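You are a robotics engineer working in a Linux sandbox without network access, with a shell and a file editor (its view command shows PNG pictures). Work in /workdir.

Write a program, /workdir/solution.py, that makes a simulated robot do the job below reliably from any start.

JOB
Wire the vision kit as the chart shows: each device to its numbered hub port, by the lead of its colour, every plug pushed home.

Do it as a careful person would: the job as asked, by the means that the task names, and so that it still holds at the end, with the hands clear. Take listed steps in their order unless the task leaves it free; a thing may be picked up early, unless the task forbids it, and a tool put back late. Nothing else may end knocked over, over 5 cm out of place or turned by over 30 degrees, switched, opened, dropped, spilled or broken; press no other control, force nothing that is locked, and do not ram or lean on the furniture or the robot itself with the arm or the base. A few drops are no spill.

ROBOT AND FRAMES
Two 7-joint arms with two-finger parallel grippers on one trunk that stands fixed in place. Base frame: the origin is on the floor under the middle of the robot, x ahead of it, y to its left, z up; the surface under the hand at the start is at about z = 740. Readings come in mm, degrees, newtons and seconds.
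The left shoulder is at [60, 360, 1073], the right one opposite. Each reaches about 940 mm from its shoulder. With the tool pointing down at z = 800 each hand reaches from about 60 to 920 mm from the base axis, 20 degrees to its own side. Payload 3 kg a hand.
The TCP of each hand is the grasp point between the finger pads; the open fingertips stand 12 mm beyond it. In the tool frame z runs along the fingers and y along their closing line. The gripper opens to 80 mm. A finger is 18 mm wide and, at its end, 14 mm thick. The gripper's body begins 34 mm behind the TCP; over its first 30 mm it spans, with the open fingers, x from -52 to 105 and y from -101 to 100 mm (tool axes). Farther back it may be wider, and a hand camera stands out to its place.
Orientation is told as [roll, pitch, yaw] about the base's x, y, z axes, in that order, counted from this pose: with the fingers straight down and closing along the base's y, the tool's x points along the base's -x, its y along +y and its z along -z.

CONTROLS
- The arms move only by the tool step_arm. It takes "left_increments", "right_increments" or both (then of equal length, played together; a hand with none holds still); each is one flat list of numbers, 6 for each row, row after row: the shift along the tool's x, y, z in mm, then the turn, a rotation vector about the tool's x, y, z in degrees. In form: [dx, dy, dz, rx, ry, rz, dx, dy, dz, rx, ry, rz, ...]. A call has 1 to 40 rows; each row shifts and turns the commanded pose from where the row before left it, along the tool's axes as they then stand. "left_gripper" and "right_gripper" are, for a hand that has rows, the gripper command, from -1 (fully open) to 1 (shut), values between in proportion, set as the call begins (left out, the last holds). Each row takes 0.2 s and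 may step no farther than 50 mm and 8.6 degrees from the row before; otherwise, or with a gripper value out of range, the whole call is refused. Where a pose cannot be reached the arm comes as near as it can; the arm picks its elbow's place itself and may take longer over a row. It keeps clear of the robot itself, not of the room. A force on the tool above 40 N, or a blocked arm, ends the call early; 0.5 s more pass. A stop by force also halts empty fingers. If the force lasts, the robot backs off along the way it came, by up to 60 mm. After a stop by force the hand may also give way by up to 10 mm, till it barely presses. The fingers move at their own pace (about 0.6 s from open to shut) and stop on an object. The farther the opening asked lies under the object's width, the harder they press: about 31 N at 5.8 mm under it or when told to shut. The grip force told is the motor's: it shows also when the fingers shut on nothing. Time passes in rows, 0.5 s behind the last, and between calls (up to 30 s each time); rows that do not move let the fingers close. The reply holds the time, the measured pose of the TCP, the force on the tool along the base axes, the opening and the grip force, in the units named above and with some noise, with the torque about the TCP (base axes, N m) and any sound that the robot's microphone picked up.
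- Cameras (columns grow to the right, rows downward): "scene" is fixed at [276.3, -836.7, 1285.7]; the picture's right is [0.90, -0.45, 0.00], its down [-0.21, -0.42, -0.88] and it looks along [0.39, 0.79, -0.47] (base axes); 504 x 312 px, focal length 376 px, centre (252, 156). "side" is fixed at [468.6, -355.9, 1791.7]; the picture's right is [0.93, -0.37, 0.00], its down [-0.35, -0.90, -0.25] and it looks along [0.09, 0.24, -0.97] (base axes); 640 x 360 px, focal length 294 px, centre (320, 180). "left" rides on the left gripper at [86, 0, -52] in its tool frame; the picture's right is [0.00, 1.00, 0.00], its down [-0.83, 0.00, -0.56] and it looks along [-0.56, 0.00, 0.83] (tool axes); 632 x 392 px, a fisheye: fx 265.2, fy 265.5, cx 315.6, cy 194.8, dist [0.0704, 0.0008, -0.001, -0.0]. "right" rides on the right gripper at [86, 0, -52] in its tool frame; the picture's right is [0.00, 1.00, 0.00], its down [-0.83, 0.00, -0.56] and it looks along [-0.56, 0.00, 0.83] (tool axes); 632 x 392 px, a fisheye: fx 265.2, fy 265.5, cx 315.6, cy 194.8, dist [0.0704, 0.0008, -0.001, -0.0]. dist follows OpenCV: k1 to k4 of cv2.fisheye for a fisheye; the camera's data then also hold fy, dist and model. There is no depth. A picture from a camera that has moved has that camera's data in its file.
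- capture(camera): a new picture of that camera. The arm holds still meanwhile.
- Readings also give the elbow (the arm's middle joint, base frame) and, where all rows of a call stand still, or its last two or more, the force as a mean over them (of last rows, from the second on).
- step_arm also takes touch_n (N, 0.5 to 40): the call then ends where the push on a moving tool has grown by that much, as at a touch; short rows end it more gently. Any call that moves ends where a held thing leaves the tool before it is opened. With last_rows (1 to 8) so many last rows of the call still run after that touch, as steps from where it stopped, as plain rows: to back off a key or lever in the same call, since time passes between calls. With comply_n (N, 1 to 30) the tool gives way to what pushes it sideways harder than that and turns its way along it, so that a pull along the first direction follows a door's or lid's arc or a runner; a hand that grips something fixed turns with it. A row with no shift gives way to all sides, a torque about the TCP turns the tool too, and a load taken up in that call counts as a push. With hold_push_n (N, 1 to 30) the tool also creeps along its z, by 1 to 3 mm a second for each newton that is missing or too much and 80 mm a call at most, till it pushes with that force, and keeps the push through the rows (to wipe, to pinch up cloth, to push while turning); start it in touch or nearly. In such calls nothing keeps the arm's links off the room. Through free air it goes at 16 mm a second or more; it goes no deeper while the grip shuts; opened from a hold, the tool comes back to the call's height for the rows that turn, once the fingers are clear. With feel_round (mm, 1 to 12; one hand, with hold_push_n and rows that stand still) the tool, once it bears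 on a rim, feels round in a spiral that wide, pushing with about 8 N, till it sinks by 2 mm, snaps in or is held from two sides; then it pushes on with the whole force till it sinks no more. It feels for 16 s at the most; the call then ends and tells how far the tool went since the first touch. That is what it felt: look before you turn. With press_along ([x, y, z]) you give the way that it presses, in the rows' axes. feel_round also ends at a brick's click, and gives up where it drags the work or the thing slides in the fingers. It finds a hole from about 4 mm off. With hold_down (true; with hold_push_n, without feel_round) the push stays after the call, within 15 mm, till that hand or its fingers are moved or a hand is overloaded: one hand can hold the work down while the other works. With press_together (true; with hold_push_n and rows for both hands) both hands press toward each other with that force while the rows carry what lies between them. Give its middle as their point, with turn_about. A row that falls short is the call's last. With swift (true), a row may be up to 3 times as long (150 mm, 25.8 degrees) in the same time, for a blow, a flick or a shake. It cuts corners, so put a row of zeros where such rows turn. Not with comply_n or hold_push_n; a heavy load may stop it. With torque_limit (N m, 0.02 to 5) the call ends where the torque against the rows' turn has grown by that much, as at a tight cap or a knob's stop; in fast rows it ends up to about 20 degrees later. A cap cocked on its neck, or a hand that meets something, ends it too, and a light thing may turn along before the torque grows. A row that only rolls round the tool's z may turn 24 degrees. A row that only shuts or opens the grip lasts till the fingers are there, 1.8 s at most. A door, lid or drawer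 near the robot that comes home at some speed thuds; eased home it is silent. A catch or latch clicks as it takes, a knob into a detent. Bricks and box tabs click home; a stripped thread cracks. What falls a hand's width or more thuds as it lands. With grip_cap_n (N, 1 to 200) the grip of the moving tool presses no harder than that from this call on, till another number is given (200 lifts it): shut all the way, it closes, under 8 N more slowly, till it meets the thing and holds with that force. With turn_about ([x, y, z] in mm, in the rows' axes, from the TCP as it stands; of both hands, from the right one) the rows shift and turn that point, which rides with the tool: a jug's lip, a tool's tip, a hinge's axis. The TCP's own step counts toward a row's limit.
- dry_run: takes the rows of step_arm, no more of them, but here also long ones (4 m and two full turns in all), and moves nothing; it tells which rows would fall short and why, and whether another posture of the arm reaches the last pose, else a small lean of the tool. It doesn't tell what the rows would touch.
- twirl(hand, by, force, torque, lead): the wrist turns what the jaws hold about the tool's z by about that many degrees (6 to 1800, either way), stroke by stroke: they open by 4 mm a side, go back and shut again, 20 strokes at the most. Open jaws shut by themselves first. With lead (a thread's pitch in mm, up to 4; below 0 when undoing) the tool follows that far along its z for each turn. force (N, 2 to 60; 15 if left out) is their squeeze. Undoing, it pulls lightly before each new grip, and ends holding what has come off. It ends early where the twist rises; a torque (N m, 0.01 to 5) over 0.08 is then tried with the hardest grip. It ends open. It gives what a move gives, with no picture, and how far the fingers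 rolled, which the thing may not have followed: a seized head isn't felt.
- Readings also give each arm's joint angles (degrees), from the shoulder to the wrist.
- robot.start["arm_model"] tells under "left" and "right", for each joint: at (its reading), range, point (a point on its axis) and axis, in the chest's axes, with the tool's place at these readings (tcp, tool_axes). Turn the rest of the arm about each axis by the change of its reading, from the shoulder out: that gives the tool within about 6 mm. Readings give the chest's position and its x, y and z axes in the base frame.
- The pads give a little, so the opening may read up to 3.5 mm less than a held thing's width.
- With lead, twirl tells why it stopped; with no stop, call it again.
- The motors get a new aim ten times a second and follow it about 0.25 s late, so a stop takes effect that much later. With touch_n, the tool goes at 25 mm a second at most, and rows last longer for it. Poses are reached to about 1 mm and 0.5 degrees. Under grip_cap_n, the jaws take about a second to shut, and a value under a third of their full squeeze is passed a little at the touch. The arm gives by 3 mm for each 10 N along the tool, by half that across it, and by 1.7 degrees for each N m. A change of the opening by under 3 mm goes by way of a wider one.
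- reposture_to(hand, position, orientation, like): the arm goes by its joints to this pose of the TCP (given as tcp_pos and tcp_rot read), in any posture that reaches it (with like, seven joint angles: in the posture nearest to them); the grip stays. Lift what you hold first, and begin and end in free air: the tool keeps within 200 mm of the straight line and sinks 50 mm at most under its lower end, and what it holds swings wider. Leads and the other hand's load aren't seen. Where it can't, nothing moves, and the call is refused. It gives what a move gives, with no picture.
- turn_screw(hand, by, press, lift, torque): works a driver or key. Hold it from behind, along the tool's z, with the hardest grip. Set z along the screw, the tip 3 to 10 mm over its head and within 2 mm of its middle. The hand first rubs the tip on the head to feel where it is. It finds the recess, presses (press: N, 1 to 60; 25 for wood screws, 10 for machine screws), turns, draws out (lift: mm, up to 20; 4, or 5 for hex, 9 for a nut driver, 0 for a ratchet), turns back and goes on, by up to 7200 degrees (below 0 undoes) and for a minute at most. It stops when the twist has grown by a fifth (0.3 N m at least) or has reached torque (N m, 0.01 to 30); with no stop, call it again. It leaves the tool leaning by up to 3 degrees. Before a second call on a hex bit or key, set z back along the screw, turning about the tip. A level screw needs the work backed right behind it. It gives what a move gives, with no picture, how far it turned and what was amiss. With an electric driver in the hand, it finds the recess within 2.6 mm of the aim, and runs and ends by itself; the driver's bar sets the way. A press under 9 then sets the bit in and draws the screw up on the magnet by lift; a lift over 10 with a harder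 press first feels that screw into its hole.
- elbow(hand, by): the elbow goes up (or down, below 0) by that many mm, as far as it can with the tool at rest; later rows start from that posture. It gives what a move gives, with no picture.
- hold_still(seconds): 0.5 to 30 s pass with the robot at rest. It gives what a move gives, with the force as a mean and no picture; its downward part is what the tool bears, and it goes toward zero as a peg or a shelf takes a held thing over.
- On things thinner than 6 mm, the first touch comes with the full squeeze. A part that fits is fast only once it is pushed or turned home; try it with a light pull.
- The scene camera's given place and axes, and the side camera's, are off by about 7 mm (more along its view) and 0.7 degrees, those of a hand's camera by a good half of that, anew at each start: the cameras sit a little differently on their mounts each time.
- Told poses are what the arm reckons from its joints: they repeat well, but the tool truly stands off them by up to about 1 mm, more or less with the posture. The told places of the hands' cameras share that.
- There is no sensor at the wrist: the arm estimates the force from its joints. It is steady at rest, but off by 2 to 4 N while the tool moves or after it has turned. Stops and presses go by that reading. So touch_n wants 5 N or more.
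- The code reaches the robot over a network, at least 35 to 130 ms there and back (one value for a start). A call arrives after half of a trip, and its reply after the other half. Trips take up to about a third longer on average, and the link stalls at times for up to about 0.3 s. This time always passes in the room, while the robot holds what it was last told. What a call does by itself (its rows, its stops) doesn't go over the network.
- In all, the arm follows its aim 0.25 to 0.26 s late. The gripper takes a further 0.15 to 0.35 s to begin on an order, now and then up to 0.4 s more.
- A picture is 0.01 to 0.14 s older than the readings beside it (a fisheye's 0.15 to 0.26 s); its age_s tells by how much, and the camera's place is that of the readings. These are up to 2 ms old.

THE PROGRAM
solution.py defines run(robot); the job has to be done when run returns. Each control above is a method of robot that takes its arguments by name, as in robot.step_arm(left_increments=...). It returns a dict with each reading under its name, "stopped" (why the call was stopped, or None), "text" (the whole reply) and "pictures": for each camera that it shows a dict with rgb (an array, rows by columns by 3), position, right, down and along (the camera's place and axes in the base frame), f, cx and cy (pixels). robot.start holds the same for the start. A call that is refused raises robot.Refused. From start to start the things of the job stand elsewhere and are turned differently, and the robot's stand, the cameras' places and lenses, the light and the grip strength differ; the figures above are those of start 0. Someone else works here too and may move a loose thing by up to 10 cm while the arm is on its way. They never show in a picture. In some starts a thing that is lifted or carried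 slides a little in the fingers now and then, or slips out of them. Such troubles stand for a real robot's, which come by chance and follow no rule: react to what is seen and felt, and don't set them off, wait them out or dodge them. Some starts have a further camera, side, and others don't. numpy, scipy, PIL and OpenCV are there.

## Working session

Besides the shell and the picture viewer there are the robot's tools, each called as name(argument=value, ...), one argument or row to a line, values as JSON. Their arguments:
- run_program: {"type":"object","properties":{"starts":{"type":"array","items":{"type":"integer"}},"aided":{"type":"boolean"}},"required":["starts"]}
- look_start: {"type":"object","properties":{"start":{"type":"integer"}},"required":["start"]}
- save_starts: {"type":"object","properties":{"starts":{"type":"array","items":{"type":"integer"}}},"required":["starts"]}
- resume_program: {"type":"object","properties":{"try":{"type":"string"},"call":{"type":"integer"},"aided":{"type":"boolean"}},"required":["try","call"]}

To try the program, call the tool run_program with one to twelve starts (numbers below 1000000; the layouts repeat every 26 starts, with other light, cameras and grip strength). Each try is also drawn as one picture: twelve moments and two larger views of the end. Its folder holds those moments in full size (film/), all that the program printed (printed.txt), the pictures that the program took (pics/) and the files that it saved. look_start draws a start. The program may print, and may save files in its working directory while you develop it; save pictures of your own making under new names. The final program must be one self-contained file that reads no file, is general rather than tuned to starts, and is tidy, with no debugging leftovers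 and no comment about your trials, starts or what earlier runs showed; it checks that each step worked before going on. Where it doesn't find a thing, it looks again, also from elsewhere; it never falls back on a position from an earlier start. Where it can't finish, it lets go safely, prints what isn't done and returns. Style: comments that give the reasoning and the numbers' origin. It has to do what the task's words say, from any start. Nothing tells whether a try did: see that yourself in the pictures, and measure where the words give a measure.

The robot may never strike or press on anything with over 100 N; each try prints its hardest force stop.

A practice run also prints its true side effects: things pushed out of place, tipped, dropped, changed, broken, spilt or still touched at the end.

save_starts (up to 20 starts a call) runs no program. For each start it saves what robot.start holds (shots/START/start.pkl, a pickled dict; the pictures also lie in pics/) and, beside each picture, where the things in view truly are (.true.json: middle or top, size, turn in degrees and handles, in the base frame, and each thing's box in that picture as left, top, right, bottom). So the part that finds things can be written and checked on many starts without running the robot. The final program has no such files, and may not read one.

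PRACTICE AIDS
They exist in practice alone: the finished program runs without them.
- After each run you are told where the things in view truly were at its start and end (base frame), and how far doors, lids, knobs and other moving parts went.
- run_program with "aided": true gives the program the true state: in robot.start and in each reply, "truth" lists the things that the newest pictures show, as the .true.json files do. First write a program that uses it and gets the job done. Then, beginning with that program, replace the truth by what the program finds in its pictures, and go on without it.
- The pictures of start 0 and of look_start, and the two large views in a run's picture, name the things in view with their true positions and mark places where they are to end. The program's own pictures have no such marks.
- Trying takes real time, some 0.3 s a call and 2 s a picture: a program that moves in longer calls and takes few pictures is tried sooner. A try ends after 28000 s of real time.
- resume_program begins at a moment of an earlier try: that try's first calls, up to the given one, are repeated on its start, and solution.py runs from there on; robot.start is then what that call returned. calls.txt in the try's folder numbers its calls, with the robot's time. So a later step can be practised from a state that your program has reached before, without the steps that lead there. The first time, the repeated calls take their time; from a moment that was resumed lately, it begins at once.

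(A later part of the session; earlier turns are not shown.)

```bash
cd /workdir/dev && wc -l src/*.py && cat src/10_head.py src/30_hand.py
```

```text
  206 src/10_head.py
  182 src/20_view.py
  118 src/30_hand.py
  117 src/40_kit.py
  133 src/50_chart.py
  162 src/60_leads.py
  327 src/70_plan.py
  297 src/80_job.py
 1542 total
"""Wire the vision kit as its chart shows.

The program finds the row of devices, calibrates both hand cameras, and reads the chart against
the devices' name plates. Then it repeats: look at a lead, choose one action (plug in, lay a
plug down elsewhere, or tow the lead by its cord), do it, and check it. At the end it looks at
all twelve sockets again.

Lengths are in mm, angles in degrees. All planning is in the kit's frame: the origin lies on the
table under the middle of the hub's face, x points into the sockets, y to the left and z up.
Sizes of the kit and the leads were measured in calibrated pictures; those of the hand come from
the robot's description and from pictures of one hand taken by the other.
"""
import itertools
from collections import Counter, namedtuple
from functools import cached_property

import cv2
import numpy as np
from scipy import ndimage
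from scipy.optimize import least_squares, linear_sum_assignment
from scipy.spatial import cKDTree
from scipy.spatial.transform import Rotation

# --------------------------------------------------------------------------------------------
# The things
# --------------------------------------------------------------------------------------------

TABLE_Z = 740.0        # as the task tells it; refined from the sockets' height
BENCH_DEPTH = 285.0    # table top in front of the kit
SOCKET_Z = 45.0
DEVICES = {"LIGHT A": 340.0, "CAMERA": 255.0, "INFEED": 170.0,
           "OUTFEED": -170.0, "ENCODER": -255.0, "LIGHT B": -340.0}
PORTS = {f"HUB {n}": 34.0 * (3.5 - n) for n in range(1, 7)}
SOCKETS = {**DEVICES, **PORTS}    # name: y

# A plug's own frame sits in the middle of its square body, with x toward the pin.
PLUG_HALF = np.array([13.0, 6.5, 6.5])
PIN_LENGTH = 9.5
BOOT_END = -24.0
CORD_RADIUS = 2.2
CORD_LENGTH = 360.0

# Hue and saturation once a picture is balanced so that the table is grey.
TINTS = {"red": (4, 0.75), "yellow": (47, 0.79), "green": (136, 0.60), "blue": (218, 0.75),
         "purple": (275, 0.51), "orange": (23, 0.80), "teal": (180, 0.58)}
COLOURS = ("red", "yellow", "green", "blue", "purple", "white")


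def box(x, y, z):
    """An axis-parallel box as its low and high corner, from three ranges."""
    return np.sort(np.array([x, y, z], float), axis=1).T


def kit_parts():
    """The fixed kit as (box, colours of lead that cannot be told from that part)."""
    light = [((-1, 24), 15, (28, 123), {"white"})]
    bodies = {
        "LIGHT A": light,
        "LIGHT B": light,
        "CAMERA": [((0, 42), 21, (28, 77), set()), ((6, 38), 8, (77, 123), set()),
                   ((9, 35), 16, (77, 123), set())],
        "INFEED": [((0, 34), 12, (28, 82), {"blue", "red", "purple"})],
        "OUTFEED": [((0, 34), 12, (28, 82), {"red", "yellow"})],
        "ENCODER": [((0, 45), 15, (28, 58), {"white"}), ((2, 56), 27, (58, 88), set()),
                    ((25, 33), 4, (88, 108), {"white"})]}
    stand = [((-1, 61), 37, (0, 4), {"white"}), ((43, 55), 34, (4, 8), {"white"}),
             ((0, 4), 33, (0, 28), {"white"}), ((4, 26), 13, (0, 28), {"white"})]
    parts = [(box((0, 88), (-109, 109), (0, 16)), set()),
             (box((0, 88), (-109, 109), (16, 79)), {"white"}),
             (box((6, 88), (-132, 132), (0, 8)), {"white"})]
    for name, y in DEVICES.items():
        parts += [(box(x, (y - half, y + half), z), alike)
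                  for x, half, z, alike in stand + bodies[name]]
    return parts


PLUG_BOX = box((BOOT_END, PLUG_HALF[0] + PIN_LENGTH), (-7, 7), (-7, 7))
KIT_PARTS = kit_parts()
KIT_BOXES = np.array([part for part, _ in KIT_PARTS])

# The hand, in tool axes. First the outline that the camera sees of a shut finger's rubber pad.
PAD_EDGES = np.array([[(8.8, 2.5, 9.5), (8.8, 9.5, 9.5)], [(8.8, 9.7, 9.5), (8.8, 9.8, -5.8)],
                      [(8.8, 8.8, -5.8), (-8.8, 8.8, -5.8)], [(-8.8, 8.5, -5.8), (-8.8, 2, -5.8)]])
PAD_BACK, FINGERTIP = -5.8, 12.0
HAND_BOXES = np.array([
    box((-20, 20), (-102, 102), (-110, -34)),     # gripper body
    box((-52, -20), (-18, 18), (-78, -41)),       # block opposite the camera
    box((-46, 46), (-60, 60), (-190, -95)),       # flange
    box((20, 80), (-6, 6), (-92, -64)),           # camera bracket
    box((73, 107), (-13, 13), (-76, -55)),        # camera, a cube standing on its edge
    box((84, 96), (-13, 13), (-55, -45))])
FULL_OPENING = 80.0


def finger_boxes(opening):
    """Both fingers at this opening: the 14 mm tip, then the shank, which widens to 26 mm."""
    half = opening / 2
    steps = [(9, 0, 14.5, (PAD_BACK, FINGERTIP)), (9.5, 7, 20, (-13, PAD_BACK)),
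             (11, 10, 26, (-36, -13))]
    return np.array([box((-x, x), (side * (half + inner), side * (half + outer)), z)
                     for x, inner, outer, z in steps for side in (-1, 1)])


class Trouble(Exception):
    """The job cannot go on."""


# --------------------------------------------------------------------------------------------
# Geometry
# --------------------------------------------------------------------------------------------

X, Y, Z = np.eye(3)


def turn(vector):
    """Rotation matrix of a rotation vector."""
    return cv2.Rodrigues(np.radians(np.asarray(vector, float)))[0]


def wrap(angle):
    return (angle + 180.0) % 360.0 - 180.0


def heading(vector):
    return np.degrees(np.arctan2(vector[..., 1], vector[..., 0]))


def length(vector):
    return np.linalg.norm(vector, axis=-1)


def unit(vector):
    return vector / (length(vector)[..., None] + 1e-9)


def lattice(*ranges):
    """All combinations of the ranges' values, one in each row."""
    return np.stack(np.meshgrid(*ranges, indexing="ij"), -1).reshape(-1, len(ranges)).astype(float)


class Pose:
    """A frame given by its origin and its axes (columns) in an outer frame."""

    def __init__(self, at=(0, 0, 0), axes=np.eye(3)):
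        self.at = np.array(at, float)
        self.axes = np.array(axes, float)

    def __matmul__(self, inner):
        return Pose(self.outer(inner.at), self.axes @ inner.axes)

    def outer(self, points):
        return np.asarray(points) @ self.axes.T + self.at

    def inner(self, points):
        return (np.asarray(points) - self.at) @ self.axes

    def inverse(self):
        return Pose(self.inner(np.zeros(3)), self.axes.T)

    def shifted(self, by):
        return Pose(self.at + by, self.axes)

    def at_height(self, z):
        return self.shifted((z - self.at[2]) * Z)

    def turn_to(self, other):
        return Rotation.from_matrix(self.axes.T @ other.axes).as_rotvec(degrees=True)

    def steps_to(self, other, shift, angle):
        """Poses on the straight way to the other one, at most so many mm and degrees apart."""
        way, spin = other.at - self.at, self.turn_to(other)
        count = max(1, int(np.ceil(max(length(way) / shift, length(spin) / angle))))
        return [Pose(self.at + way * k / count, self.axes @ turn(spin * k / count))
                for k in range(1, count + 1)]


def tool_pose(at, yaw=0.0, tilt=0.0):
    """The tool with its camera behind it, facing `yaw`, its fingers swung forward by `tilt`."""
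    return Pose(at, turn(yaw * Z) @ turn(-tilt * Y) @ np.diag([-1.0, 1.0, -1.0]))


def seat_of(socket):
    """The middle of a plug that is pushed home."""
    return np.array([-PLUG_HALF[0], SOCKETS[socket], SOCKET_Z])


def ray_span(origin, rays, bounds):
    """Where rays enter and leave boxes; a ray misses if it would leave before it enters."""
    rays = np.where(np.abs(rays) < 1e-6, 1e-6, rays)
    low, high = (bounds[..., 0, :] - origin) / rays, (bounds[..., 1, :] - origin) / rays
    return np.minimum(low, high).max(-1), np.maximum(low, high).min(-1)


def grown(boxes, margin):
    return boxes + np.array([[-margin], [margin]])


def gap(pose, boxes, fixed):
    """The least gap between boxes that ride with the pose and fixed ones (separating axes)."""
    own = pose.axes.T
    axes = np.concatenate([np.eye(3), own, unit(np.cross(np.eye(3)[:, None], own)).reshape(9, 3)])
    apart = np.abs((pose.outer(boxes.mean(1)) @ axes.T)[:, None] - fixed.mean(1) @ axes.T)
    sizes = (np.ptp(boxes, axis=1) @ np.abs(own @ axes.T))[:, None] + np.ptp(fixed, axis=1) @ np.abs(axes.T)
    return (apart - sizes / 2).max(-1).min()


# --------------------------------------------------------------------------------------------
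# Moving a hand
# --------------------------------------------------------------------------------------------

ROW_TIME = 0.2
STILL_ROW = [0.0] * 6
TRAVEL_Z = 170.0    # with the TCP this high the hand clears the whole kit


class Hand:
    """One arm with its gripper and camera. Its methods take and give poses in the kit's frame."""

    def __init__(self, robot, name, kit):
        self.robot, self.name = robot, name
        self.side = 1 if name == "left" else -1
        self.reply = robot.start
        self.lens = Lens(robot.start["pictures"][name])
        self.shoulder = np.add(robot.start["chest position"],
                               robot.start["arm_model"][name]["point"][0])
        self.kit = kit        # as this arm reckons it, which takes up the arm's own error
        self.mount = Pose()   # the true camera in the frame of the told one
        self.grey = np.full(3, 90.0)

    def reading(self, key):
        return np.array(self.reply[f"{self.name}_{key}"], float)

    def told_pose(self):
        spin = Rotation.from_euler("xyz", self.reading("tcp_rot"), degrees=True).as_matrix()
        return Pose(self.reading("tcp_pos"), spin @ tool_pose(np.zeros(3)).axes)

    def pose(self):
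        return self.kit.inverse() @ self.told_pose()

    def opening(self):
        return float(self.reading("gripper_width"))

    def holds(self, plug):
        """Whether the shut fingers stand as wide as a plug, or else a cord; the pads give 1 mm."""
        return 10.5 < self.opening() < 14.5 if plug else 1.5 < self.opening() < 6.5

    def heard(self, sound):
        return sound in str(self.reply.get("heard", ""))

    def reaches(self, pose):
        """Whether the arm gets there with some slack in its elbow and its last joint.

        By the arm's model the wrist lies 207 mm behind the TCP and 88 mm to the side, at most
        719 mm from the shoulder, and the last joint turns 119 degrees outward, 209 inward.
        """
        x, y, z = (self.kit @ pose).inner(self.shoulder) + 207 * Z
        outward = self.side * np.degrees(np.arctan2(y, x))
        return np.hypot(np.hypot(x, y) - 88, z) < 708 and -150 < outward < 108

    def play(self, rows, opening=None, **options):
        """Send rows, 40 at a time. True if they all ran."""
        if opening is not None:
            options[f"{self.name}_gripper"] = float(1 - 2 * opening / FULL_OPENING)
        for first in range(0, len(rows), 40):
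            options[f"{self.name}_increments"] = np.ravel(rows[first:first + 40]).tolist()
            self.reply = self.robot.step_arm(**options)
            if self.reply["stopped"]:
                return False
        return True

    def move(self, *poses, speed=200.0, rest=0, **options):
        """Go through the poses on straight lines, then stand for `rest` rows. True if there.

        The rows count from the measured pose, so a short last move takes out the arm's offset.
        """
        rows, last = [], self.pose()
        for pose in poses:
            for step in last.steps_to(pose, speed * ROW_TIME, 8.0):
                rows.append([*last.inner(step.at), *last.turn_to(step)])
                last = step
        ran = self.play(rows + [STILL_ROW] * rest, **options)
        return ran and length(self.pose().at - last.at) < 6 and length(self.pose().turn_to(last)) < 3

    def grip(self, opening):
        """Set the fingers. They may take 0.75 s to begin, so wait till they stand."""
        self.play([STILL_ROW] * 3, opening)
        if abs(self.opening() - opening) > 2 and self.reading("finger_force") < 10:
            self.play([STILL_ROW] * 3, opening)

    def unwind(self):
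        """Bring the elbow back up and the wrist back behind the hand; they drift with use."""
        joints = self.reading("joint angles")
        if abs(joints[2]) < 30 and abs(joints[4]) < 30:
            return
        bearing = -self.side * heading(self.told_pose().at - self.shoulder)
        like = [bearing, 30, 0, 100, 0, 50, bearing + self.side * self.reading("tcp_rot")[2]]
        try:
            self.reply = self.robot.reposture_to(
                hand=self.name, position=self.reading("tcp_pos").tolist(),
                orientation=self.reading("tcp_rot").tolist(), like=[float(a) for a in like])
        except self.robot.Refused:
            pass    # nothing moved; it is tried again after the next scan

    def look(self):
        return View(self, self.robot.capture(camera=self.name)["pictures"][self.name])

    def look_from(self, *poses, **options):
        # Two still rows, because the picture is up to 0.26 s older than the pose told with it.
        self.move(*poses, rest=2, **options)
        return self.look()

    def rise(self):
        if self.pose().at[2] < TRAVEL_Z - 5:
            self.move(self.pose().at_height(TRAVEL_Z))

    def park(self):
        """Rise, and stand before the own shoulder, out of the other arm's way."""
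        spot = self.kit.inverse() @ tool_pose(self.shoulder + [380, self.side * 50, -10])
        if length(self.pose().at - spot.at) > 10:
            self.rise()
            self.move(spot, speed=240)
```

```bash
cd /workdir/dev && cat src/70_plan.py
```

```text
# --------------------------------------------------------------------------------------------
# Choosing an action
# --------------------------------------------------------------------------------------------

CARRY_Z = 80.0      # a held plug clears the seated ones and their cords
HANG_Z = 440.0      # a lead that hangs from one plug clears the wired cords
LANE_X = -70.0      # the hand, facing the kit, can run along the row here
STAND_OFF = 17.0    # from the seat to where a plug is lowered: its pin, and 7.5 mm of doubt
RELEASE_OPENING = 20.0
SPAN = 350.0        # the farthest that a plug is taken from its seated twin
SIDE_LIMIT = 570.0  # no plug is laid nearer than this to the table's ends, at 640

# pose and opening of the hand; held: the plug's pose in the tool frame, None for a cord.
Grasp = namedtuple("Grasp", "cost hand pose opening held")
# route: the hand's poses after the grasp; socket: where they lead, None for the table.
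Plan = namedtuple("Plan", "cost plug grasp route socket")
Task = namedtuple("Task", "cost plug socket")


def lowest(tilt):
    """The TCP's height with the fingertips 1.4 mm above the table, clear of the arm's error."""
    return 1.4 + FINGERTIP * np.cos(np.radians(tilt)) + 9 * abs(np.sin(np.radians(tilt)))


def jaw_boxes(opening):
    """The fingers and the room that they sweep as they shut."""
    boxes = finger_boxes(opening)[1::2]
    boxes[:, 0, 1] = -boxes[:, 1, 1]
    return boxes


def along(poses, shift=12, angle=8):
    """Closely spaced poses on the way through these."""
    return [step for first, last in itertools.pairwise(poses)
            for step in first.steps_to(last, shift, angle)]


def knee(plug):
    """Where the plug's stiff leg meets the lead's middle bend, 150 mm down the cord."""
    cord = np.vstack([plug.pose.at, plug.cord[:31]])
    return cord[-1] + unit(cord[-1] - cord[0]) * 5 * (32 - len(cord))


def leftness(plug, twin):
    """Greater for the plug that must go to the left socket if the lead is not to curl.

    Followed from the left plug, the cord bends counterclockwise. If too little of it is seen,
    the plugs' own places decide.
    """
    cord = np.vstack([plug.pose.at, plug.cord[:55:3]])
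    bend = wrap(np.diff(heading(np.diff(cord, axis=0)))).sum() + heading(plug.pose.axes[:, 0])
    left = plug.pose.axes[:, 1] + twin.pose.axes[:, 1] + Y / 2
    return bend + 40 * np.sign((plug.pose.at - twin.pose.at) @ left)


class Clutter:
    """The bits of lead that lie round one plug, without that plug and a stretch of its cord."""

    def __init__(self, leads, colour, own):
        stretch = cKDTree(own[:, :2])
        keep = [(lead, (stretch.query(lead.points[:, :2])[0] > 8) | (lead.colour != colour))
                for lead in leads.values()]
        points = np.concatenate([lead.points[kept] for lead, kept in keep])
        radii = np.concatenate([lead.radii[kept] for lead, kept in keep])
        # A lead gives a dense line of points; lone ones are mismatches.
        dense = cKDTree(points).query(points, 4)[0][:, -1] < 6
        self.points, self.radii = points[dense], np.clip(radii[dense], CORD_RADIUS, PLUG_HALF[1])
        self.tree = cKDTree(self.points[:, :2])

    def room(self, places):
        """The distance from places to the nearest bit, seen from above."""
        return self.tree.query(places[..., :2])[0]

    def pressed(self, pose, boxes, margin, depth=0.0):
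        """How many bits the boxes push down by more than `depth` as they sink to the pose."""
        near = self.tree.query_ball_point(pose.at[:2], 1.3 * np.abs(boxes[..., :2]).max() + 15)
        swell = (self.radii[near] + margin)[:, None, None, None] * [[-1], [1]]
        enter, leave = ray_span(pose.inner(self.points[near])[:, None], -pose.axes[2], boxes + swell)
        return np.sum((leave > np.maximum(enter, depth)).any(1))

    def lies_on(self, pose):
        """Whether a cord runs over the plug at that pose, so that it would be lifted too."""
        x, y, z = pose.inner(self.points).T
        return np.sum((x > BOOT_END) & (x < PLUG_HALF[0] + 4) & (np.abs(y) < 6) & (z > 4)) > 3


class Planner:
    """Finds the cheapest next action for one lead. A cost of 1 is a slight extra risk."""

    def __init__(self, job, leads, colour):
        self.job, self.leads, self.colour = job, leads, colour
        self.fixed = np.array([*KIT_BOXES, *(PLUG_BOX + seat_of(socket) for socket in job.seated)])
        self.anchors = [seat_of(socket) for socket in job.wiring[colour] if socket in job.seated]

    def best(self):
        """Plug in if that can be done well; else bring a plug to where it can."""
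        plans = []
        for action, base_cost in ((self.plug_in, 0), (self.lay_aside, 5), (self.tow, 6)):
            for task in self.tasks():
                if all(plan.cost > base_cost + task.cost for plan in plans) and (plan := action(task)):
                    plans.append(plan._replace(cost=plan.cost + base_cost + task.cost))
        log("    plans", [(round(float(p.cost), 1), p.socket or ("tow", "lay")[p.grasp.held is not None], int(p.plug.pose.at[1])) for p in plans])  #DEV
        return min(plans, key=lambda plan: plan.cost, default=None)

    def tasks(self):
        """Each plug in view with each socket that it may go to."""
        sockets = sorted(self.job.empty_sockets(self.colour), key=SOCKETS.get)
        plugs = self.leads[self.colour].plugs[:len(sockets)]
        scores = [leftness(plug, twin) for plug, twin in zip(plugs, plugs[::-1])]
        suited = [sockets[-1 if 2 * score > sum(scores) else 0] for score in scores]
        return [Task(1.0 * (socket != own), plug, socket)
                for plug, own in zip(plugs, suited) for socket in sockets]

    def clutter(self, plug, cord_points=12):
        axis = plug.pose.outer(lattice(range(-20, 21, 5), [0], [0]))
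        return Clutter(self.leads, self.colour, np.vstack([axis, plug.cord[:cord_points]]))

    def fits(self, hand, poses, opening, margin=4.0):
        """Whether the arm reaches all poses, with the hand clear of the kit and seated plugs."""
        boxes = np.concatenate([HAND_BOXES, finger_boxes(opening)])
        return all(hand.reaches(pose) and gap(pose, boxes, self.fixed) >= margin for pose in poses)

    def landing_cost(self, hand, pose, opening, clutter):
        """The cost of lowering the hand to the table at that pose; infinite if it can't be."""
        jaws = jaw_boxes(opening)
        if not self.fits(hand, [pose], opening):
            return np.inf
        caught = clutter.pressed(pose, jaws, 1.0) + clutter.pressed(pose, HAND_BOXES, 0, 20) / 3
        column = (pose.at_height(z) for z in range(35, 140, 20))
        if caught > 2 + self.job.daring or not self.fits(hand, column, opening):
            return np.inf
        return (caught / 3 + min(clutter.pressed(pose, jaws, 5.0) / 15, 1)
                + min(clutter.pressed(pose, HAND_BOXES, 0, 6) / 30, 1.5)
                + 0.7 * (not self.fits(hand, [pose], opening, 8.0)))

    def grasps(self, options, clutter):
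        """Those of the (cost, pose, opening, held) options that a hand can take, cheapest first."""
        grasps = []
        for (cost, pose, opening, held), hand in itertools.product(options, self.job.hands):
            cost += self.landing_cost(hand, pose, opening, clutter) + 0.3 * (hand is not self.job.hand)
            # If a lead still lies where it was taken before, that grasp did no good.
            cost += sum(1.5 + 1.5 * (length(pose.turn_to(tried)) < 8)
                        for tried in self.job.tried if length(pose.at - tried.at) < 10)
            if cost < np.inf:
                grasps.append(Grasp(cost, hand, pose, opening, held))
        return sorted(grasps, key=lambda grasp: grasp.cost)

    def plug_grasps(self, plug, clutter, tilts, facings, ahead):
        """Grasps after which the plug's middle lies so far ahead of the TCP.

        Shutting fingers turn a plug that lies askew, and it slides forward by 0 to 7 mm.
        """
        options = []
        yaw = heading(plug.pose.axes[:, 0])
        for tilt, facing, skew, play in itertools.product(
                tilts, facings, (0, -12, 12, -24, 24, -36, 36, -48, 48), (13, 7)):
            slide = np.interp(abs(skew), (12, 25, 35), (0, 2, 3.5))
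            at = plug.pose.at - (ahead - slide) * turn(yaw * Z)[:, 0]
            at[2] = lowest(tilt) + max(at[2] - PLUG_HALF[2] - 0.5, 0)
            pose = tool_pose(at, yaw + facing + skew, tilt)
            square = plug_pose(at - (lowest(tilt) - PLUG_HALF[2]) * Z, yaw + skew) @ Pose(ahead * X)
            cost = (skew / 36) ** 2 + (wrap(yaw + facing + skew) / 110) ** 2 + 0.5 * (play < 10)
            options.append((cost + 0.1 * tilts.index(tilt), pose,
                            2 * PLUG_HALF[1] + play + 0.42 * abs(skew), pose.inverse() @ square))
        return self.grasps(options, clutter)

    def seating(self, hand, held, socket):
        """The hand's pose when the held plug is home, or None if it doesn't fit there.

        At the tall lights the hand is rolled outward till its block passes beside them.
        """
        roll = -32 * np.sign(SOCKETS[socket]) * socket.startswith("LIGHT")
        home = Pose(seat_of(socket), turn(roll * X)) @ held.inverse()
        return home if self.fits(hand, [home], RELEASE_OPENING, 1.5) else None

    def plug_in(self, task):
        """Take the plug straight to its socket.

        With the fingers swung forward by 25 to 28 degrees the gripper stays behind the kit's
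        face, and the camera still clears the table.
        """
        plug, socket, clutter = task.plug, task.socket, self.clutter(task.plug)
        if abs(plug.pose.axes[2, 0]) > 0.1 or (clutter.lies_on(plug.pose) and not self.job.daring):
            return None
        for grasp in (grasp for tilt, ahead in ((25, 8.5), (28, 10.5))
                      for grasp in self.plug_grasps(plug, clutter, [tilt], [0], ahead)):
            home = self.seating(grasp.hand, grasp.held, socket)
            if home is None:
                continue
            x, y, _ = grasp.pose.at
            facing_kit = grasp.held.axes.T
            lifted, ready = grasp.pose.at_height(CARRY_Z), home.shifted(-STAND_OFF * X)
            lane = Pose([LANE_X, SOCKETS[socket], CARRY_Z], facing_kit)
            ways = ([(0, [Pose([min(x, LANE_X), y, CARRY_Z], facing_kit)])] if self.anchors
                    else self.hoists(lifted, lane, socket))
            for cost, way in ways:
                if self.fits(grasp.hand, along([lifted, *way, lane], 25), RELEASE_OPENING):
                    route = [lifted, *way, lane, ready.at_height(CARRY_Z), ready]
                    if not self.anchors: log("      aim", socket, (way[2].at).round(), cost)  #DEV
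                    return Plan(grasp.cost + cost, plug, grasp, route, socket)
        return None

    def hoists(self, lifted, lane, socket):
        """Ways to the lane that lift the lead free and lay its other plug in the open, with costs.

        The hand comes down in an arc from above that spot, so the plug trails on a taut cord.
        """
        other = next(name for name in self.job.wiring[self.colour] if name != socket)
        side = np.sign(SOCKETS[other] - SOCKETS[socket])
        yaws = side * np.arange(95, 121, 3.0)
        ways = np.array([turn(yaw * Z) @ X for yaw in yaws])
        foot = lane.at * [1, 1, 0]
        clutter = Clutter({c: lead for c, lead in self.leads.items() if c != self.colour}, None, foot[None])
        costs = self.spot_costs(other, foot + 310 * ways, yaws, clutter)
        hoists = []
        for k in np.argsort(costs):
            arc = [Pose(foot + 370 * (1 - np.sin(a)) * ways[k] + 50 * np.cos(a) * X
                        + (CARRY_Z + (HANG_Z - CARRY_Z) * np.cos(a)) * Z, lane.axes)
                   for a in np.radians([0, 22, 45, 67])]
            top = Pose([min(lifted.at[0], -120), lifted.at[1], HANG_Z], lane.axes)
            hoists.append((costs[k] / 3, [lifted.at_height(TRAVEL_Z), top, *arc]))
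        return hoists

    def spot_costs(self, socket, places, yaws, clutter):
        """How bad it would be to have the plug for that socket lie at these places and headings."""
        x, y, _ = places.T
        ways = np.column_stack([np.cos(np.radians(yaws)), np.sin(np.radians(yaws)), 0 * x])
        room = np.minimum(clutter.room(places - 8 * ways), clutter.room(places + 15 * ways) + 12)
        # The gripper is 204 mm wide: the more a plug points aside, the farther out it must lie.
        too_near = x + 45 + 0.7 * np.minimum(np.abs(yaws), 90)
        costs = (np.maximum(40 - room, 0) / 6 + np.maximum(too_near, 0) / 15 + (yaws / 100) ** 2
                 + np.maximum(-170 - x, 0) / 25)
        for anchor in self.anchors:
            costs[length(places - anchor) > SPAN] = np.inf
        costs[np.abs(y) > SIDE_LIMIT] = np.inf
        seat = seat_of(socket)
        hands = [hand for hand in self.job.hands if hand.reaches(tool_pose(seat, 0, 25))]
        for k in np.flatnonzero(costs < np.inf):
            if not any(hand.reaches(tool_pose(places[k] - 25 * hand.side * Y, yaws[k] * 0.75, 25))
                       for hand in hands):
                costs[k] += 4 + abs(y[k] - seat[1]) / 60
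        return costs

    def shift_costs(self, task, places, yaws, clutter):
        """The costs of shifting the plug there. If it sprang back before, it is to go farther."""
        shifts = length(places - task.plug.pose.at)
        too_short = 25 * (1 + min(self.job.shifts[self.colour], 3)) - shifts
        return (self.spot_costs(task.socket, places, yaws, clutter)
                + np.maximum(too_short, 0) / 12 + shifts / 150)

    def shift(self, plug, clutter, options):
        """The cheapest of the (cost, grasp, shift, turn) options that can be carried out."""
        for cost, grasp, shift, angle in sorted(options, key=lambda option: option[0]):
            goal = Pose(grasp.pose.at + shift, turn(angle * Z) @ grasp.pose.axes)
            if cost + self.landing_cost(grasp.hand, goal, RELEASE_OPENING, clutter) == np.inf:
                continue
            # The lower a lead is carried, the less it lifts of what lies across it.
            for z in (25, 50, CARRY_Z):
                route = [grasp.pose.at_height(max(z, grasp.pose.at[2])), goal.at_height(z), goal]
                way = along(route[:2])
                loads = [pose @ grasp.held for pose in way if grasp.held]
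                if (self.fits(grasp.hand, way, RELEASE_OPENING)
                        and all(gap(load, PLUG_BOX[None], self.fixed) > 0 for load in loads)
                        and (z == CARRY_Z or all(clutter.pressed(pose, jaw_boxes(13), 2) < 3
                                                 for pose in way))):
                    return Plan(cost, plug, grasp, route, None)
        return None

    def lay(self, task, clutter, grasps):
        """Lay the plug down at a free spot, with one of these grasps.

        However it is let go, a plug comes to point away from its knee, and one that is pushed
        toward the knee springs back.
        """
        places = lattice(range(-190, -50, 15), task.plug.pose.at[1] + np.arange(-300, 301, 15),
                         [PLUG_HALF[2]])
        legs = places - knee(task.plug)
        pushed = length(task.plug.pose.at - knee(task.plug)) - length(legs)
        costs = self.shift_costs(task, places, heading(legs), clutter) + np.maximum(pushed, 0) / 25
        options = []
        for grasp, k in itertools.product(grasps, np.argsort(costs)[:150]):
            lying = grasp.pose @ grasp.held
            angle = wrap(heading(legs[k]) - heading(lying.axes[:, 0]))
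            options += [(grasp.cost / 2 + costs[k] + abs(askew) / 30, grasp, places[k] - lying.at,
                         angle + askew) for askew in (0, -30, 30)]
        return self.shift(task.plug, clutter, options)

    def lay_aside(self, task):
        """Take the plug any way round and lay it down where it is easier to take."""
        plug, clutter = task.plug, self.clutter(task.plug)
        if abs(plug.pose.axes[2, 0]) > 0.6 or (clutter.lies_on(plug.pose) and not self.job.daring):
            return None
        grasps = self.plug_grasps(plug, clutter, [12, 25, 0], [0, 180], 4.0)
        return self.lay(task, clutter, grasps[::len(grasps) // 8 + 1])

    def tow(self, task):
        """Draw a plug that the fingers can't get at into the open by its cord."""
        plug, plans = task.plug, []
        for k in range(3, min(len(plug.cord) - 2, 38), 3):
            at, clutter = plug.cord[k], self.clutter(plug, k + 10)
            yaw = heading(plug.cord[k - 2] - plug.cord[k + 2])
            grasps = self.grasps(
                [(k / 20 + abs(skew) / 50 + tilt / 30 + (wrap(yaw + facing + skew) / 130) ** 2,
                  tool_pose([*at[:2], max(lowest(tilt), at[2])], yaw + facing + skew, tilt),
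                  18 + 0.3 * abs(skew), None)
                 for tilt, facing, skew in lattice((0, 12), (0, 180), (0, -25, 25, -45, 45))], clutter)
            if not grasps:
                continue
            leg = (plug.pose.at - at) * [1, 1, 0]
            asides, lengths = lattice(range(-90, 91, 15), (35, 55, 80, 110)).T
            shifts = np.array([turn(aside * Z) @ unit(-leg) for aside in asides]) * lengths[:, None]
            # The stiff leg trails like a rod: it swings in behind the pull along a tractrix.
            swings = asides - 2 * np.degrees(np.arctan(
                np.tan(np.radians(asides / 2)) * np.exp(-lengths / (length(leg) + 40))))
            places = plug.pose.at - leg + shifts + [turn(swing * Z) @ leg for swing in swings]
            yaws = wrap(heading(plug.pose.axes[:, 0]) + swings)
            costs = (self.shift_costs(task, places, yaws, clutter) + (asides / 90) ** 2
                     + np.maximum(50 - BENCH_DEPTH - (at + shifts)[:, 0], 0) / 8)
            for anchor in self.anchors:
                # The rest of the cord must stay slack, or it pulls the seated plug out.
                costs[length(at + shifts - anchor) > CORD_LENGTH - 5 * k] = np.inf
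            plans.append(self.shift(plug, clutter, [
                (grasp.cost + cost, grasp, shift, swing)
                for grasp in grasps[:4] for cost, shift, swing in zip(costs, shifts, swings)]))
        return min(filter(None, plans), key=lambda plan: plan.cost, default=None)
```

```bash
cd /workdir/dev && cat src/80_job.py; cat x1.py; cat build.sh; cat devtail.py
```

```text
# --------------------------------------------------------------------------------------------
# Doing the job
# --------------------------------------------------------------------------------------------

MOST_ACTIONS = 60    # twelve are needed at the least
PUSH_N = 20.0        # a plug snaps home with less


class Job:
    """What is known of the kit and the leads, and the steps that wire them."""

    def __init__(self, robot):
        # Until the kit is found, its frame only says which part of a picture is table.
        x, y, _ = np.mean([robot.start[f"{name}_tcp_pos"] for name in ("left", "right")], axis=0)
        self.hands = [Hand(robot, name, Pose([x + 230, y, TABLE_Z])) for name in ("left", "right")]
        self.first_views = [View(hand, robot.start["pictures"][hand.name]) for hand in self.hands]
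        self.hand = None     # the one at work; the other is parked
        self.wiring = {}     # colour: its two sockets
        self.seated = {}     # socket: colour of the plug in it
        self.loose = {}      # colour: where its loose plugs were last seen
        self.tried = []      # the hand's pose at each grasp so far
        self.shifts = Counter()    # colour: how often it was shifted since a plug of it went in
        self.daring = 0      # bits of other leads that the fingers may brush; grows when stuck

    def use(self, hand):
        if hand is not self.hand:
            for other in self.hands:
                if other is not hand:
                    other.park()
            self.hand = hand
        return hand

    def empty_sockets(self, colour):
        return [socket for socket in self.wiring[colour] if socket not in self.seated]

    # ---- Getting ready

    def find_kit(self):
        views = self.first_views
        for shift in ((0, 120, 40), (0, -240, 0), (80, 120, 40), None):
            found = locate_kit(views)
            if found:
                kit = self.hands[0].kit @ found
                for hand in self.hands:
                    hand.kit = kit
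                return
            if shift:
                views = [hand.look_from(hand.pose().shifted(shift))
                         for hand in self.hands[::np.sign(shift[1])]]
        raise Trouble("the kit was not found")

    def calibrate_hand(self, hand):
        """Look at the sockets on the hand's side from four places, and calibrate on them."""
        self.use(hand)
        for nudge in ((0, 0, 0), (-15, 30, 15), (-30, -25, 30)):
            spots = [tool_pose(np.add((x, hand.side * y, z), nudge), 0, tilt) for x, y, z, tilt in
                     ((-110, 200, 150, 10), (-60, 300, 100, 25), (-60, 180, 100, 25), (-60, 60, 100, 25))]
            views = [hand.look_from(spot) for spot in spots]
            before = hand.kit, hand.mount
            if calibrate(hand, views):
                return views
            hand.kit, hand.mount = before
        raise Trouble(f"the {hand.name} camera could not be calibrated")

    def read_wiring(self, views):
        """Read the name plates, then the chart, until two readings of it agree."""
        plates, readings = read_plates(views), []
        for z in (130, 80):
            plates = plates or read_plates([
                self.use(hand).look_from(tool_pose((-70, hand.side * y, z), 0, 20))
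                for hand in self.hands for y in (340, 255, 170)])
        if not plates:
            raise Trouble("the name plates could not be read")
        for hand in self.hands:
            for x, y, z in ((0, 70, 290), (0, 20, 300), (-40, 130, 310), (30, 50, 320), (-70, 0, 300)):
                self.use(hand).rise()
                chart = read_chart(hand.look_from(tool_pose((x, hand.side * y, z), 0, 45)))
                if chart and chart in readings:
                    self.wiring = {colour: (plates[name], port) for colour, (name, port) in chart.items()}
                    return
                readings.append(chart)
        raise Trouble("the chart could not be read")

    # ---- Looking at the leads

    def scan(self, x, y):
        """All leads, as three views round that spot of the table show them."""
        base_y = self.hand.kit.outer([x, y, 0])[1]
        hand = self.use(max(self.hands, key=lambda h: h.side * base_y + 70 * (h is self.hand)))
        hand.rise()
        # The camera is 86 mm behind the TCP and sees forward from straight below itself.
        x, y = np.clip(x + 10, -200, -45), np.clip(y, -480, 480)
        views = []
        for back, aside in ((0, 55), (90, 0), (0, -55)):
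            pose = tool_pose((x - back, y + hand.side * aside, TRAVEL_Z))
            while not hand.reaches(pose):
                pose = pose.shifted([-5, 5 * hand.side, 0])
            views.append(hand.look_from(pose, opening=FULL_OPENING))
        hand.unwind()
        leads = {colour: Lead(views, colour) for colour in self.wiring}
        for socket, colour in list(self.seated.items()):
            if abs(SOCKETS[socket] - y) < 150 and not leads[colour].fills(socket):
                log("LOST", socket)  #DEV
                del self.seated[socket]
        return leads

    def note_plugs(self, lead, y):
        """Bring up to date where the lead's plugs lie within the range of a scan."""
        elsewhere = [at for at in self.loose.get(lead.colour, []) if abs(at[1] - y) > 170]
        here = [plug.pose.at for plug in lead.plugs]
        elsewhere = [at for at in elsewhere if all(length(at - seen) > 25 for seen in here)]
        self.loose[lead.colour] = (here + elsewhere)[:len(self.empty_sockets(lead.colour))]

    def survey(self):
        """Look over the whole row, from the working hand's end."""
        for y in self.hand.side * np.array([310, 105, -105, -310]):
            for colour, lead in self.scan(-70, y).items():
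                if self.empty_sockets(colour):
                    self.note_plugs(lead, y)

    def find(self, colour):
        """A scan that shows the lead's loose plugs from near by, or None.

        One plug is enough: if its twin is hidden, moving the one will bring out the other.
        """
        known = self.loose.get(colour) or [seat_of(socket) for socket in self.empty_sockets(colour)]
        spot = np.mean(known, axis=0)[:2]
        search = sorted(lattice((-60, -200), range(-450, 451, 180)), key=lambda at: length(at - spot))
        for x, y in [spot, *search]:
            leads = self.scan(x, y)
            self.note_plugs(leads[colour], y)
            if leads[colour].plugs:
                middle = np.mean(self.loose[colour], axis=0)
                if abs(middle[1] - y) > 70 or abs(min(middle[0], -55) - min(x, -55)) > 70:
                    leads = self.scan(*middle[:2])
                    self.note_plugs(leads[colour], middle[1])
            if leads[colour].plugs:
                return leads
        return None

    def order(self):
        """The unfinished leads, in the order that buries the fewest under wired cords."""
        def burden(first, later):
            # A wired cord runs out from both plugs and meets itself in a V on the table.
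            ends = np.array([seat_of(socket) + BOOT_END * X for socket in self.wiring[first]])
            depth = np.sqrt(max(CORD_LENGTH ** 2 - length(ends[0] - ends[1]) ** 2, 0)) / 2
            legs = np.linspace(ends, ends.mean(0) - 0.9 * depth * X, 20).reshape(-1, 3)
            goal = np.mean([SOCKETS[socket] for socket in self.wiring[later]])
            total = 9.0 * (len(self.empty_sockets(later)) == 1 or self.shifts[later] > 0)
            for at in self.loose.get(later, []):
                total += np.clip(1.5 - length(legs[:, :2] - at[:2]).min() / 50, 0, 1)
                # A lead that has far to go from within the V winds round the wired cord.
                if ends[:, 1].min() - 20 < at[1] < ends[:, 1].max() + 20:
                    total += ((at[1] - goal) / 170) ** 2
            return total

        colours = [colour for colour in self.wiring if self.empty_sockets(colour)]
        burdens = {pair: burden(*pair) for pair in itertools.permutations(colours, 2)}
        return min(itertools.permutations(colours),
                   key=lambda order: sum(burdens[pair] for pair in itertools.combinations(order, 2)))

    # ---- Handling them

    def take(self, plan, lead):
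        """Lower the hand and shut it. True if it holds the plug or cord."""
        _, hand, pose, opening, held = plan.grasp
        self.use(hand)
        self.tried.append(pose)
        view = hand.look_from(pose.at_height(TRAVEL_Z), pose.at_height(pose.at[2] + 75), opening=opening)
        target = plan.plug.pose.outer(PLUG_CORE) if held else plan.plug.cord[length(plan.plug.cord - pose.at) < 30]
        depths = view.depth_in(lead.colour, target)
        log("    hover", np.nanmean(depths), np.mean(depths < -2.5), np.isnan(depths).mean())  #DEV
        if np.mean(depths < -2.5) > 0.3:
            return False    # it has been moved since the scan
        if not (hand.move(pose.shifted(22 * Z), speed=70) and hand.move(pose, speed=25, touch_n=9)):
            log("    blocked at", hand.pose().at - pose.at, hand.reading("force"))  #DEV
            if length(hand.pose().at - pose.at) > 2.5:
                return False
        log("    down", hand.pose().at - pose.at, hand.reading("force"))  #DEV
        hand.grip(0)
        log("    grip", hand.opening(), hand.reading("finger_force"), hand.pose().at - pose.at, hand.reading("force"))  #DEV
        return hand.holds(held)

    def let_go(self):
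        """Open a little, and wider above the cords, so that nothing is hooked or lifted."""
        hand = self.hand
        hand.grip(max(RELEASE_OPENING, hand.opening() + 4))
        hand.move(hand.pose().shifted(20 * Z), speed=60)
        hand.move(hand.pose().shifted(40 * Z), speed=50, opening=min(hand.opening() + 14, FULL_OPENING))
        hand.rise()

    def set_down(self, route):
        """Carry what is held along the route, and let go where it touches the table."""
        hand = self.hand
        if not hand.move(*route[:-1], speed=90):
            route = [hand.pose().at_height(route[-1].at[2])]
        if hand.opening() > 1:
            hand.move(route[-1].shifted(1.5 * Z), speed=25, touch_n=8)
        self.let_go()

    def push_home(self, plan):
        """Carry the plug to its socket, feel for the hole and push. True if it snapped in."""
        hand, ready = plan.grasp.hand, plan.route[-1]
        if len(plan.route) > 6: plan = dev_hoist(self, plan)  #DEV
        if not (hand.move(*plan.route[:-1], speed=120) and hand.holds(plan.grasp.held)):
            return False
        for reach in (4, 8):
            if not (hand.move(ready, speed=50) and hand.holds(plan.grasp.held)):
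                return False
            hand.look()  #DEV
            hand.play([STILL_ROW] * 3, hold_push_n=PUSH_N, feel_round=reach,
                      press_along=ready.axes[0].tolist())
            log("    push", hand.pose().at - ready.at - STAND_OFF * X, hand.opening(), hand.reading("force"), [v for k, v in hand.reply.items() if "first touch" in k])  #DEV
            if hand.heard("snap"):
                return True
        return False

    def lay_down(self, plan, planner):
        """Lay a plug that didn't go in on the table, to take it afresh."""
        hand = plan.grasp.hand
        back = hand.pose().shifted(min(LANE_X - hand.pose().at[0], 0) * X)
        hand.move(hand.pose().shifted(-15 * X), Pose(back.at, plan.route[1].axes).at_height(CARRY_Z),
                  speed=60)
        if hand.opening() < 1:
            log("FAILED dropped")  #DEV
            return
        grasp = plan.grasp._replace(pose=hand.pose())
        task = Task(plan.plug._replace(pose=grasp.pose @ grasp.held), plan.socket)
        way = planner.lay(task, planner.clutter(plan.plug, None), [grasp])
        self.set_down(way.route if way else [grasp.pose, grasp.pose.at_height(plan.grasp.pose.at[2])])

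    def act(self, colour):
        """Do one thing toward wiring that lead. False if nothing can be done for it now."""
        leads = self.find(colour)
        planner = leads and Planner(self, leads, colour)
        plan = planner and planner.best()
        if leads: dev_scene(self, leads, colour, plan)  #DEV
        if not plan:
            return False
        hand, place = plan.grasp.hand, plan.plug.pose.at
        if not self.take(plan, leads[colour]):
            log("FAILED take")  #DEV
            self.let_go()
            return True
        self.loose[colour] = [at for at in self.loose[colour] if at is not place]
        if plan.socket and self.push_home(plan):
            self.seated[plan.socket] = colour
            self.shifts[colour] = 0
            hand.grip(RELEASE_OPENING)
            hand.move(hand.pose().shifted([-20, 0, 60]), speed=80)
            return True
        if plan.socket:
            log("FAILED push")  #DEV
            self.lay_down(plan, planner)
        else:
            self.shifts[colour] += 1
            self.set_down(plan.route)
        self.loose[colour].append(place + (hand.pose().at - plan.grasp.pose.at) * [1, 1, 0])
        return True

    def wire(self):
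        self.find_kit()
        self.read_wiring([view for hand in self.hands[::-1] for view in self.calibrate_hand(hand)])
        self.survey()
        for _ in range(MOST_ACTIONS):
            if not self.order():
                self.survey()
                if not self.order():
                    return
            log("order", self.order())  #DEV
            if any(self.act(colour) for colour in self.order()):
                self.daring = 0
            elif self.daring > 40:
                raise Trouble("the remaining plugs were not found or cannot be reached")
            else:
                self.daring += 15
        raise Trouble("too many attempts failed")

    def finish(self):
        """Let go of what is held, clear the hands, and tell what isn't done."""
        for hand in self.hands:
            hand.park()
        missing = [f"{colour} plug in {socket}"
                   for colour in self.wiring for socket in self.empty_sockets(colour)]
        if missing or not self.wiring:
            print("Not done:", ", ".join(missing) or "no lead is wired")
        else:
            print("All twelve plugs are home as the chart shows.")


def run(robot):
    job = Job(robot)
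    try:
        job.wire()
    except (Trouble, robot.Refused) as trouble:
        print("Stopped:", trouble)
    job.finish()

def _order(self):
    cs=[c for c in ('green','white','yellow','blue','purple','red') if self.empty_sockets(c)]
    return sorted(cs,key=lambda c:len(self.empty_sockets(c)))
Job.order=_order
MOST_ACTIONS=20
#!/bin/bash
# usage: build.sh [final | extra.py]
cd /workdir
if [ "$1" = final ]; then cat dev/src/*.py | grep -v '#DEV$' > solution.py
else cat dev/src/*.py $1 dev/devtail.py > solution.py; cat dev/src/*.py $1 dev/devtail.py > dev/sol.py; fi
python3 -m py_compile solution.py


# ---- development harness (not part of the final program) ----
import pickle as _pk, time as _tm
np.set_printoptions(precision=1, suppress=True, linewidth=200)
_REC = []; _LOG = None
def log(*a):
    t = next((r[2]['time_s'] for r in _REC[::-1] if isinstance(r[2], dict) and 'time_s' in r[2]), 0)
    print(f'[{len(_REC)} {t:.0f}s]', *[round(float(x), 2) if isinstance(x, (float, np.floating)) else x for x in a], flush=True, file=_LOG)
class _Recorder:
    def __init__(s, robot): s.r = robot; s.start = robot.start; s.Refused = robot.Refused
    def __getattr__(s, n):
        def f(**kw):
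            try: r = getattr(s.r, n)(**kw)
            except s.Refused as e:
                _REC.append((n, kw, str(e))); log('REFUSED', n, e); raise
            q = {k: v for k, v in r.items() if k not in ('pictures', 'text')}
            q['pictures'] = {c: {k: v for k, v in p.items() if k != 'rgb'} for c, p in r.get('pictures', {}).items()}
            _REC.append((n, dict(kw), q))
            if (r.get('heard') or r.get('stopped')) and not (r.get('heard') == 'snap' and 'it sank' in (r.get('stopped') or '')): log('   !', n, r.get('heard'), (r.get('stopped') or '')[:130])
            return r
        return f
_C={'red':(255,0,0),'yellow':(255,255,0),'green':(0,255,0),'blue':(0,140,255),'purple':(255,0,255),'white':(255,255,255)}
def dev_scene(job, leads, colour, plan, k=1.2):
    views = leads[colour].views; y0 = views[1].camera.at[1]
    W, H = int(520*k), int(400*k)
    P = lambda p: np.int32(np.stack([(y0+260-p[...,1])*k, (100-p[...,0])*k], -1).round())
    px = np.float32(views[1].project(lattice(100-np.arange(H)/k, y0+260-np.arange(W)/k, [2]))).reshape(H, W, 2)
    im = (cv2.remap(views[1].rgb, px, None, 1)*.7).astype(np.uint8)
    for b in [*KIT_BOXES, *(PLUG_BOX+seat_of(s) for s in job.seated)]: cv2.rectangle(im, *map(tuple, P(b).tolist()), (0,110,110))
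    for c, l in leads.items():
        for p, q in zip(l.points, P(l.points).tolist()): cv2.circle(im, tuple(q), 0 if p[2] < 14 else 1, _C[c])
    for pl in leads[colour].plugs:
        cv2.polylines(im, [P(pl.pose.outer([[-13,6.5,0],[13,6.5,0],[22,0,0],[13,-6.5,0],[-13,-6.5,0]]))], True, (0,255,255))
        for p in pl.cord[::3]: cv2.circle(im, tuple(P(p).tolist()), 3, (0,0,0))
    text = f'{len(_REC)} {colour} none'
    if plan:
        g = plan.grasp; kind = plan.socket or ('tow', 'lay')[g.held is not None]
        yaw = lambda p: round(float(wrap(heading(p.axes[:, 1])-90)))
        text = f'{len(_REC)} {colour} {kind} {g.hand.name} c{plan.cost:.1f}'
        log('ACT', text, g.pose.at, 'yaw', yaw(g.pose), 'tilt', round(float(np.degrees(np.arccos(-g.pose.axes[2,2])))), 'open', g.opening, '->', plan.route[-1].at, yaw(plan.route[-1]), 'z', plan.route[1].at[2])
        for pose, col in ((g.pose, (255,150,0)), (plan.route[-1], (150,150,255))):
            for lo, hi in [*finger_boxes(g.opening)[:2], *HAND_BOXES[[0,4]]][:4 if pose is g.pose else 2]:
                cv2.polylines(im, [cv2.convexHull(P(pose.outer(lattice(*zip(lo, hi)))))], True, col)
    else: log('NOPLAN', colour)
    cv2.putText(im, text, (4, H-8), 0, .6, (255,255,255), 1)
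    cv2.imwrite(f'{_OUT}act_{len(_REC):04d}.jpg', im[..., ::-1], [1, 92])
def dev_hoist(job, plan):
    h = plan.grasp.hand; ims = []
    r = plan.route
    for part in (r[:2], [r[1].steps_to(r[2], 150, 999)[0]], r[2:3], r[3:4], r[4:6]):
        h.move(*part, speed=120)
        ims.append(h.robot.capture(camera='scene')['pictures']['scene']['rgb'][:, 90:420])
    cv2.imwrite(f'{_OUT}hoist_{len(_REC):04d}.jpg', np.hstack(ims)[..., ::-1], [1, 92])
    return plan._replace(route=r[6:])
_OUT = ''
_run = globals().get('run')
def run(robot):
    global _LOG
    t = _tm.time()
    if getattr(robot, 'replay', False) is not True: _LOG = open('log.txt', 'w')
    try: _run(_Recorder(robot))
    finally:
        log('real', _tm.time() - t, 'cpu', _tm.process_time())
        if getattr(robot, 'replay', False) is not True:
            _pk.dump((robot.start, _REC), open('rec.pkl', 'wb'))
```

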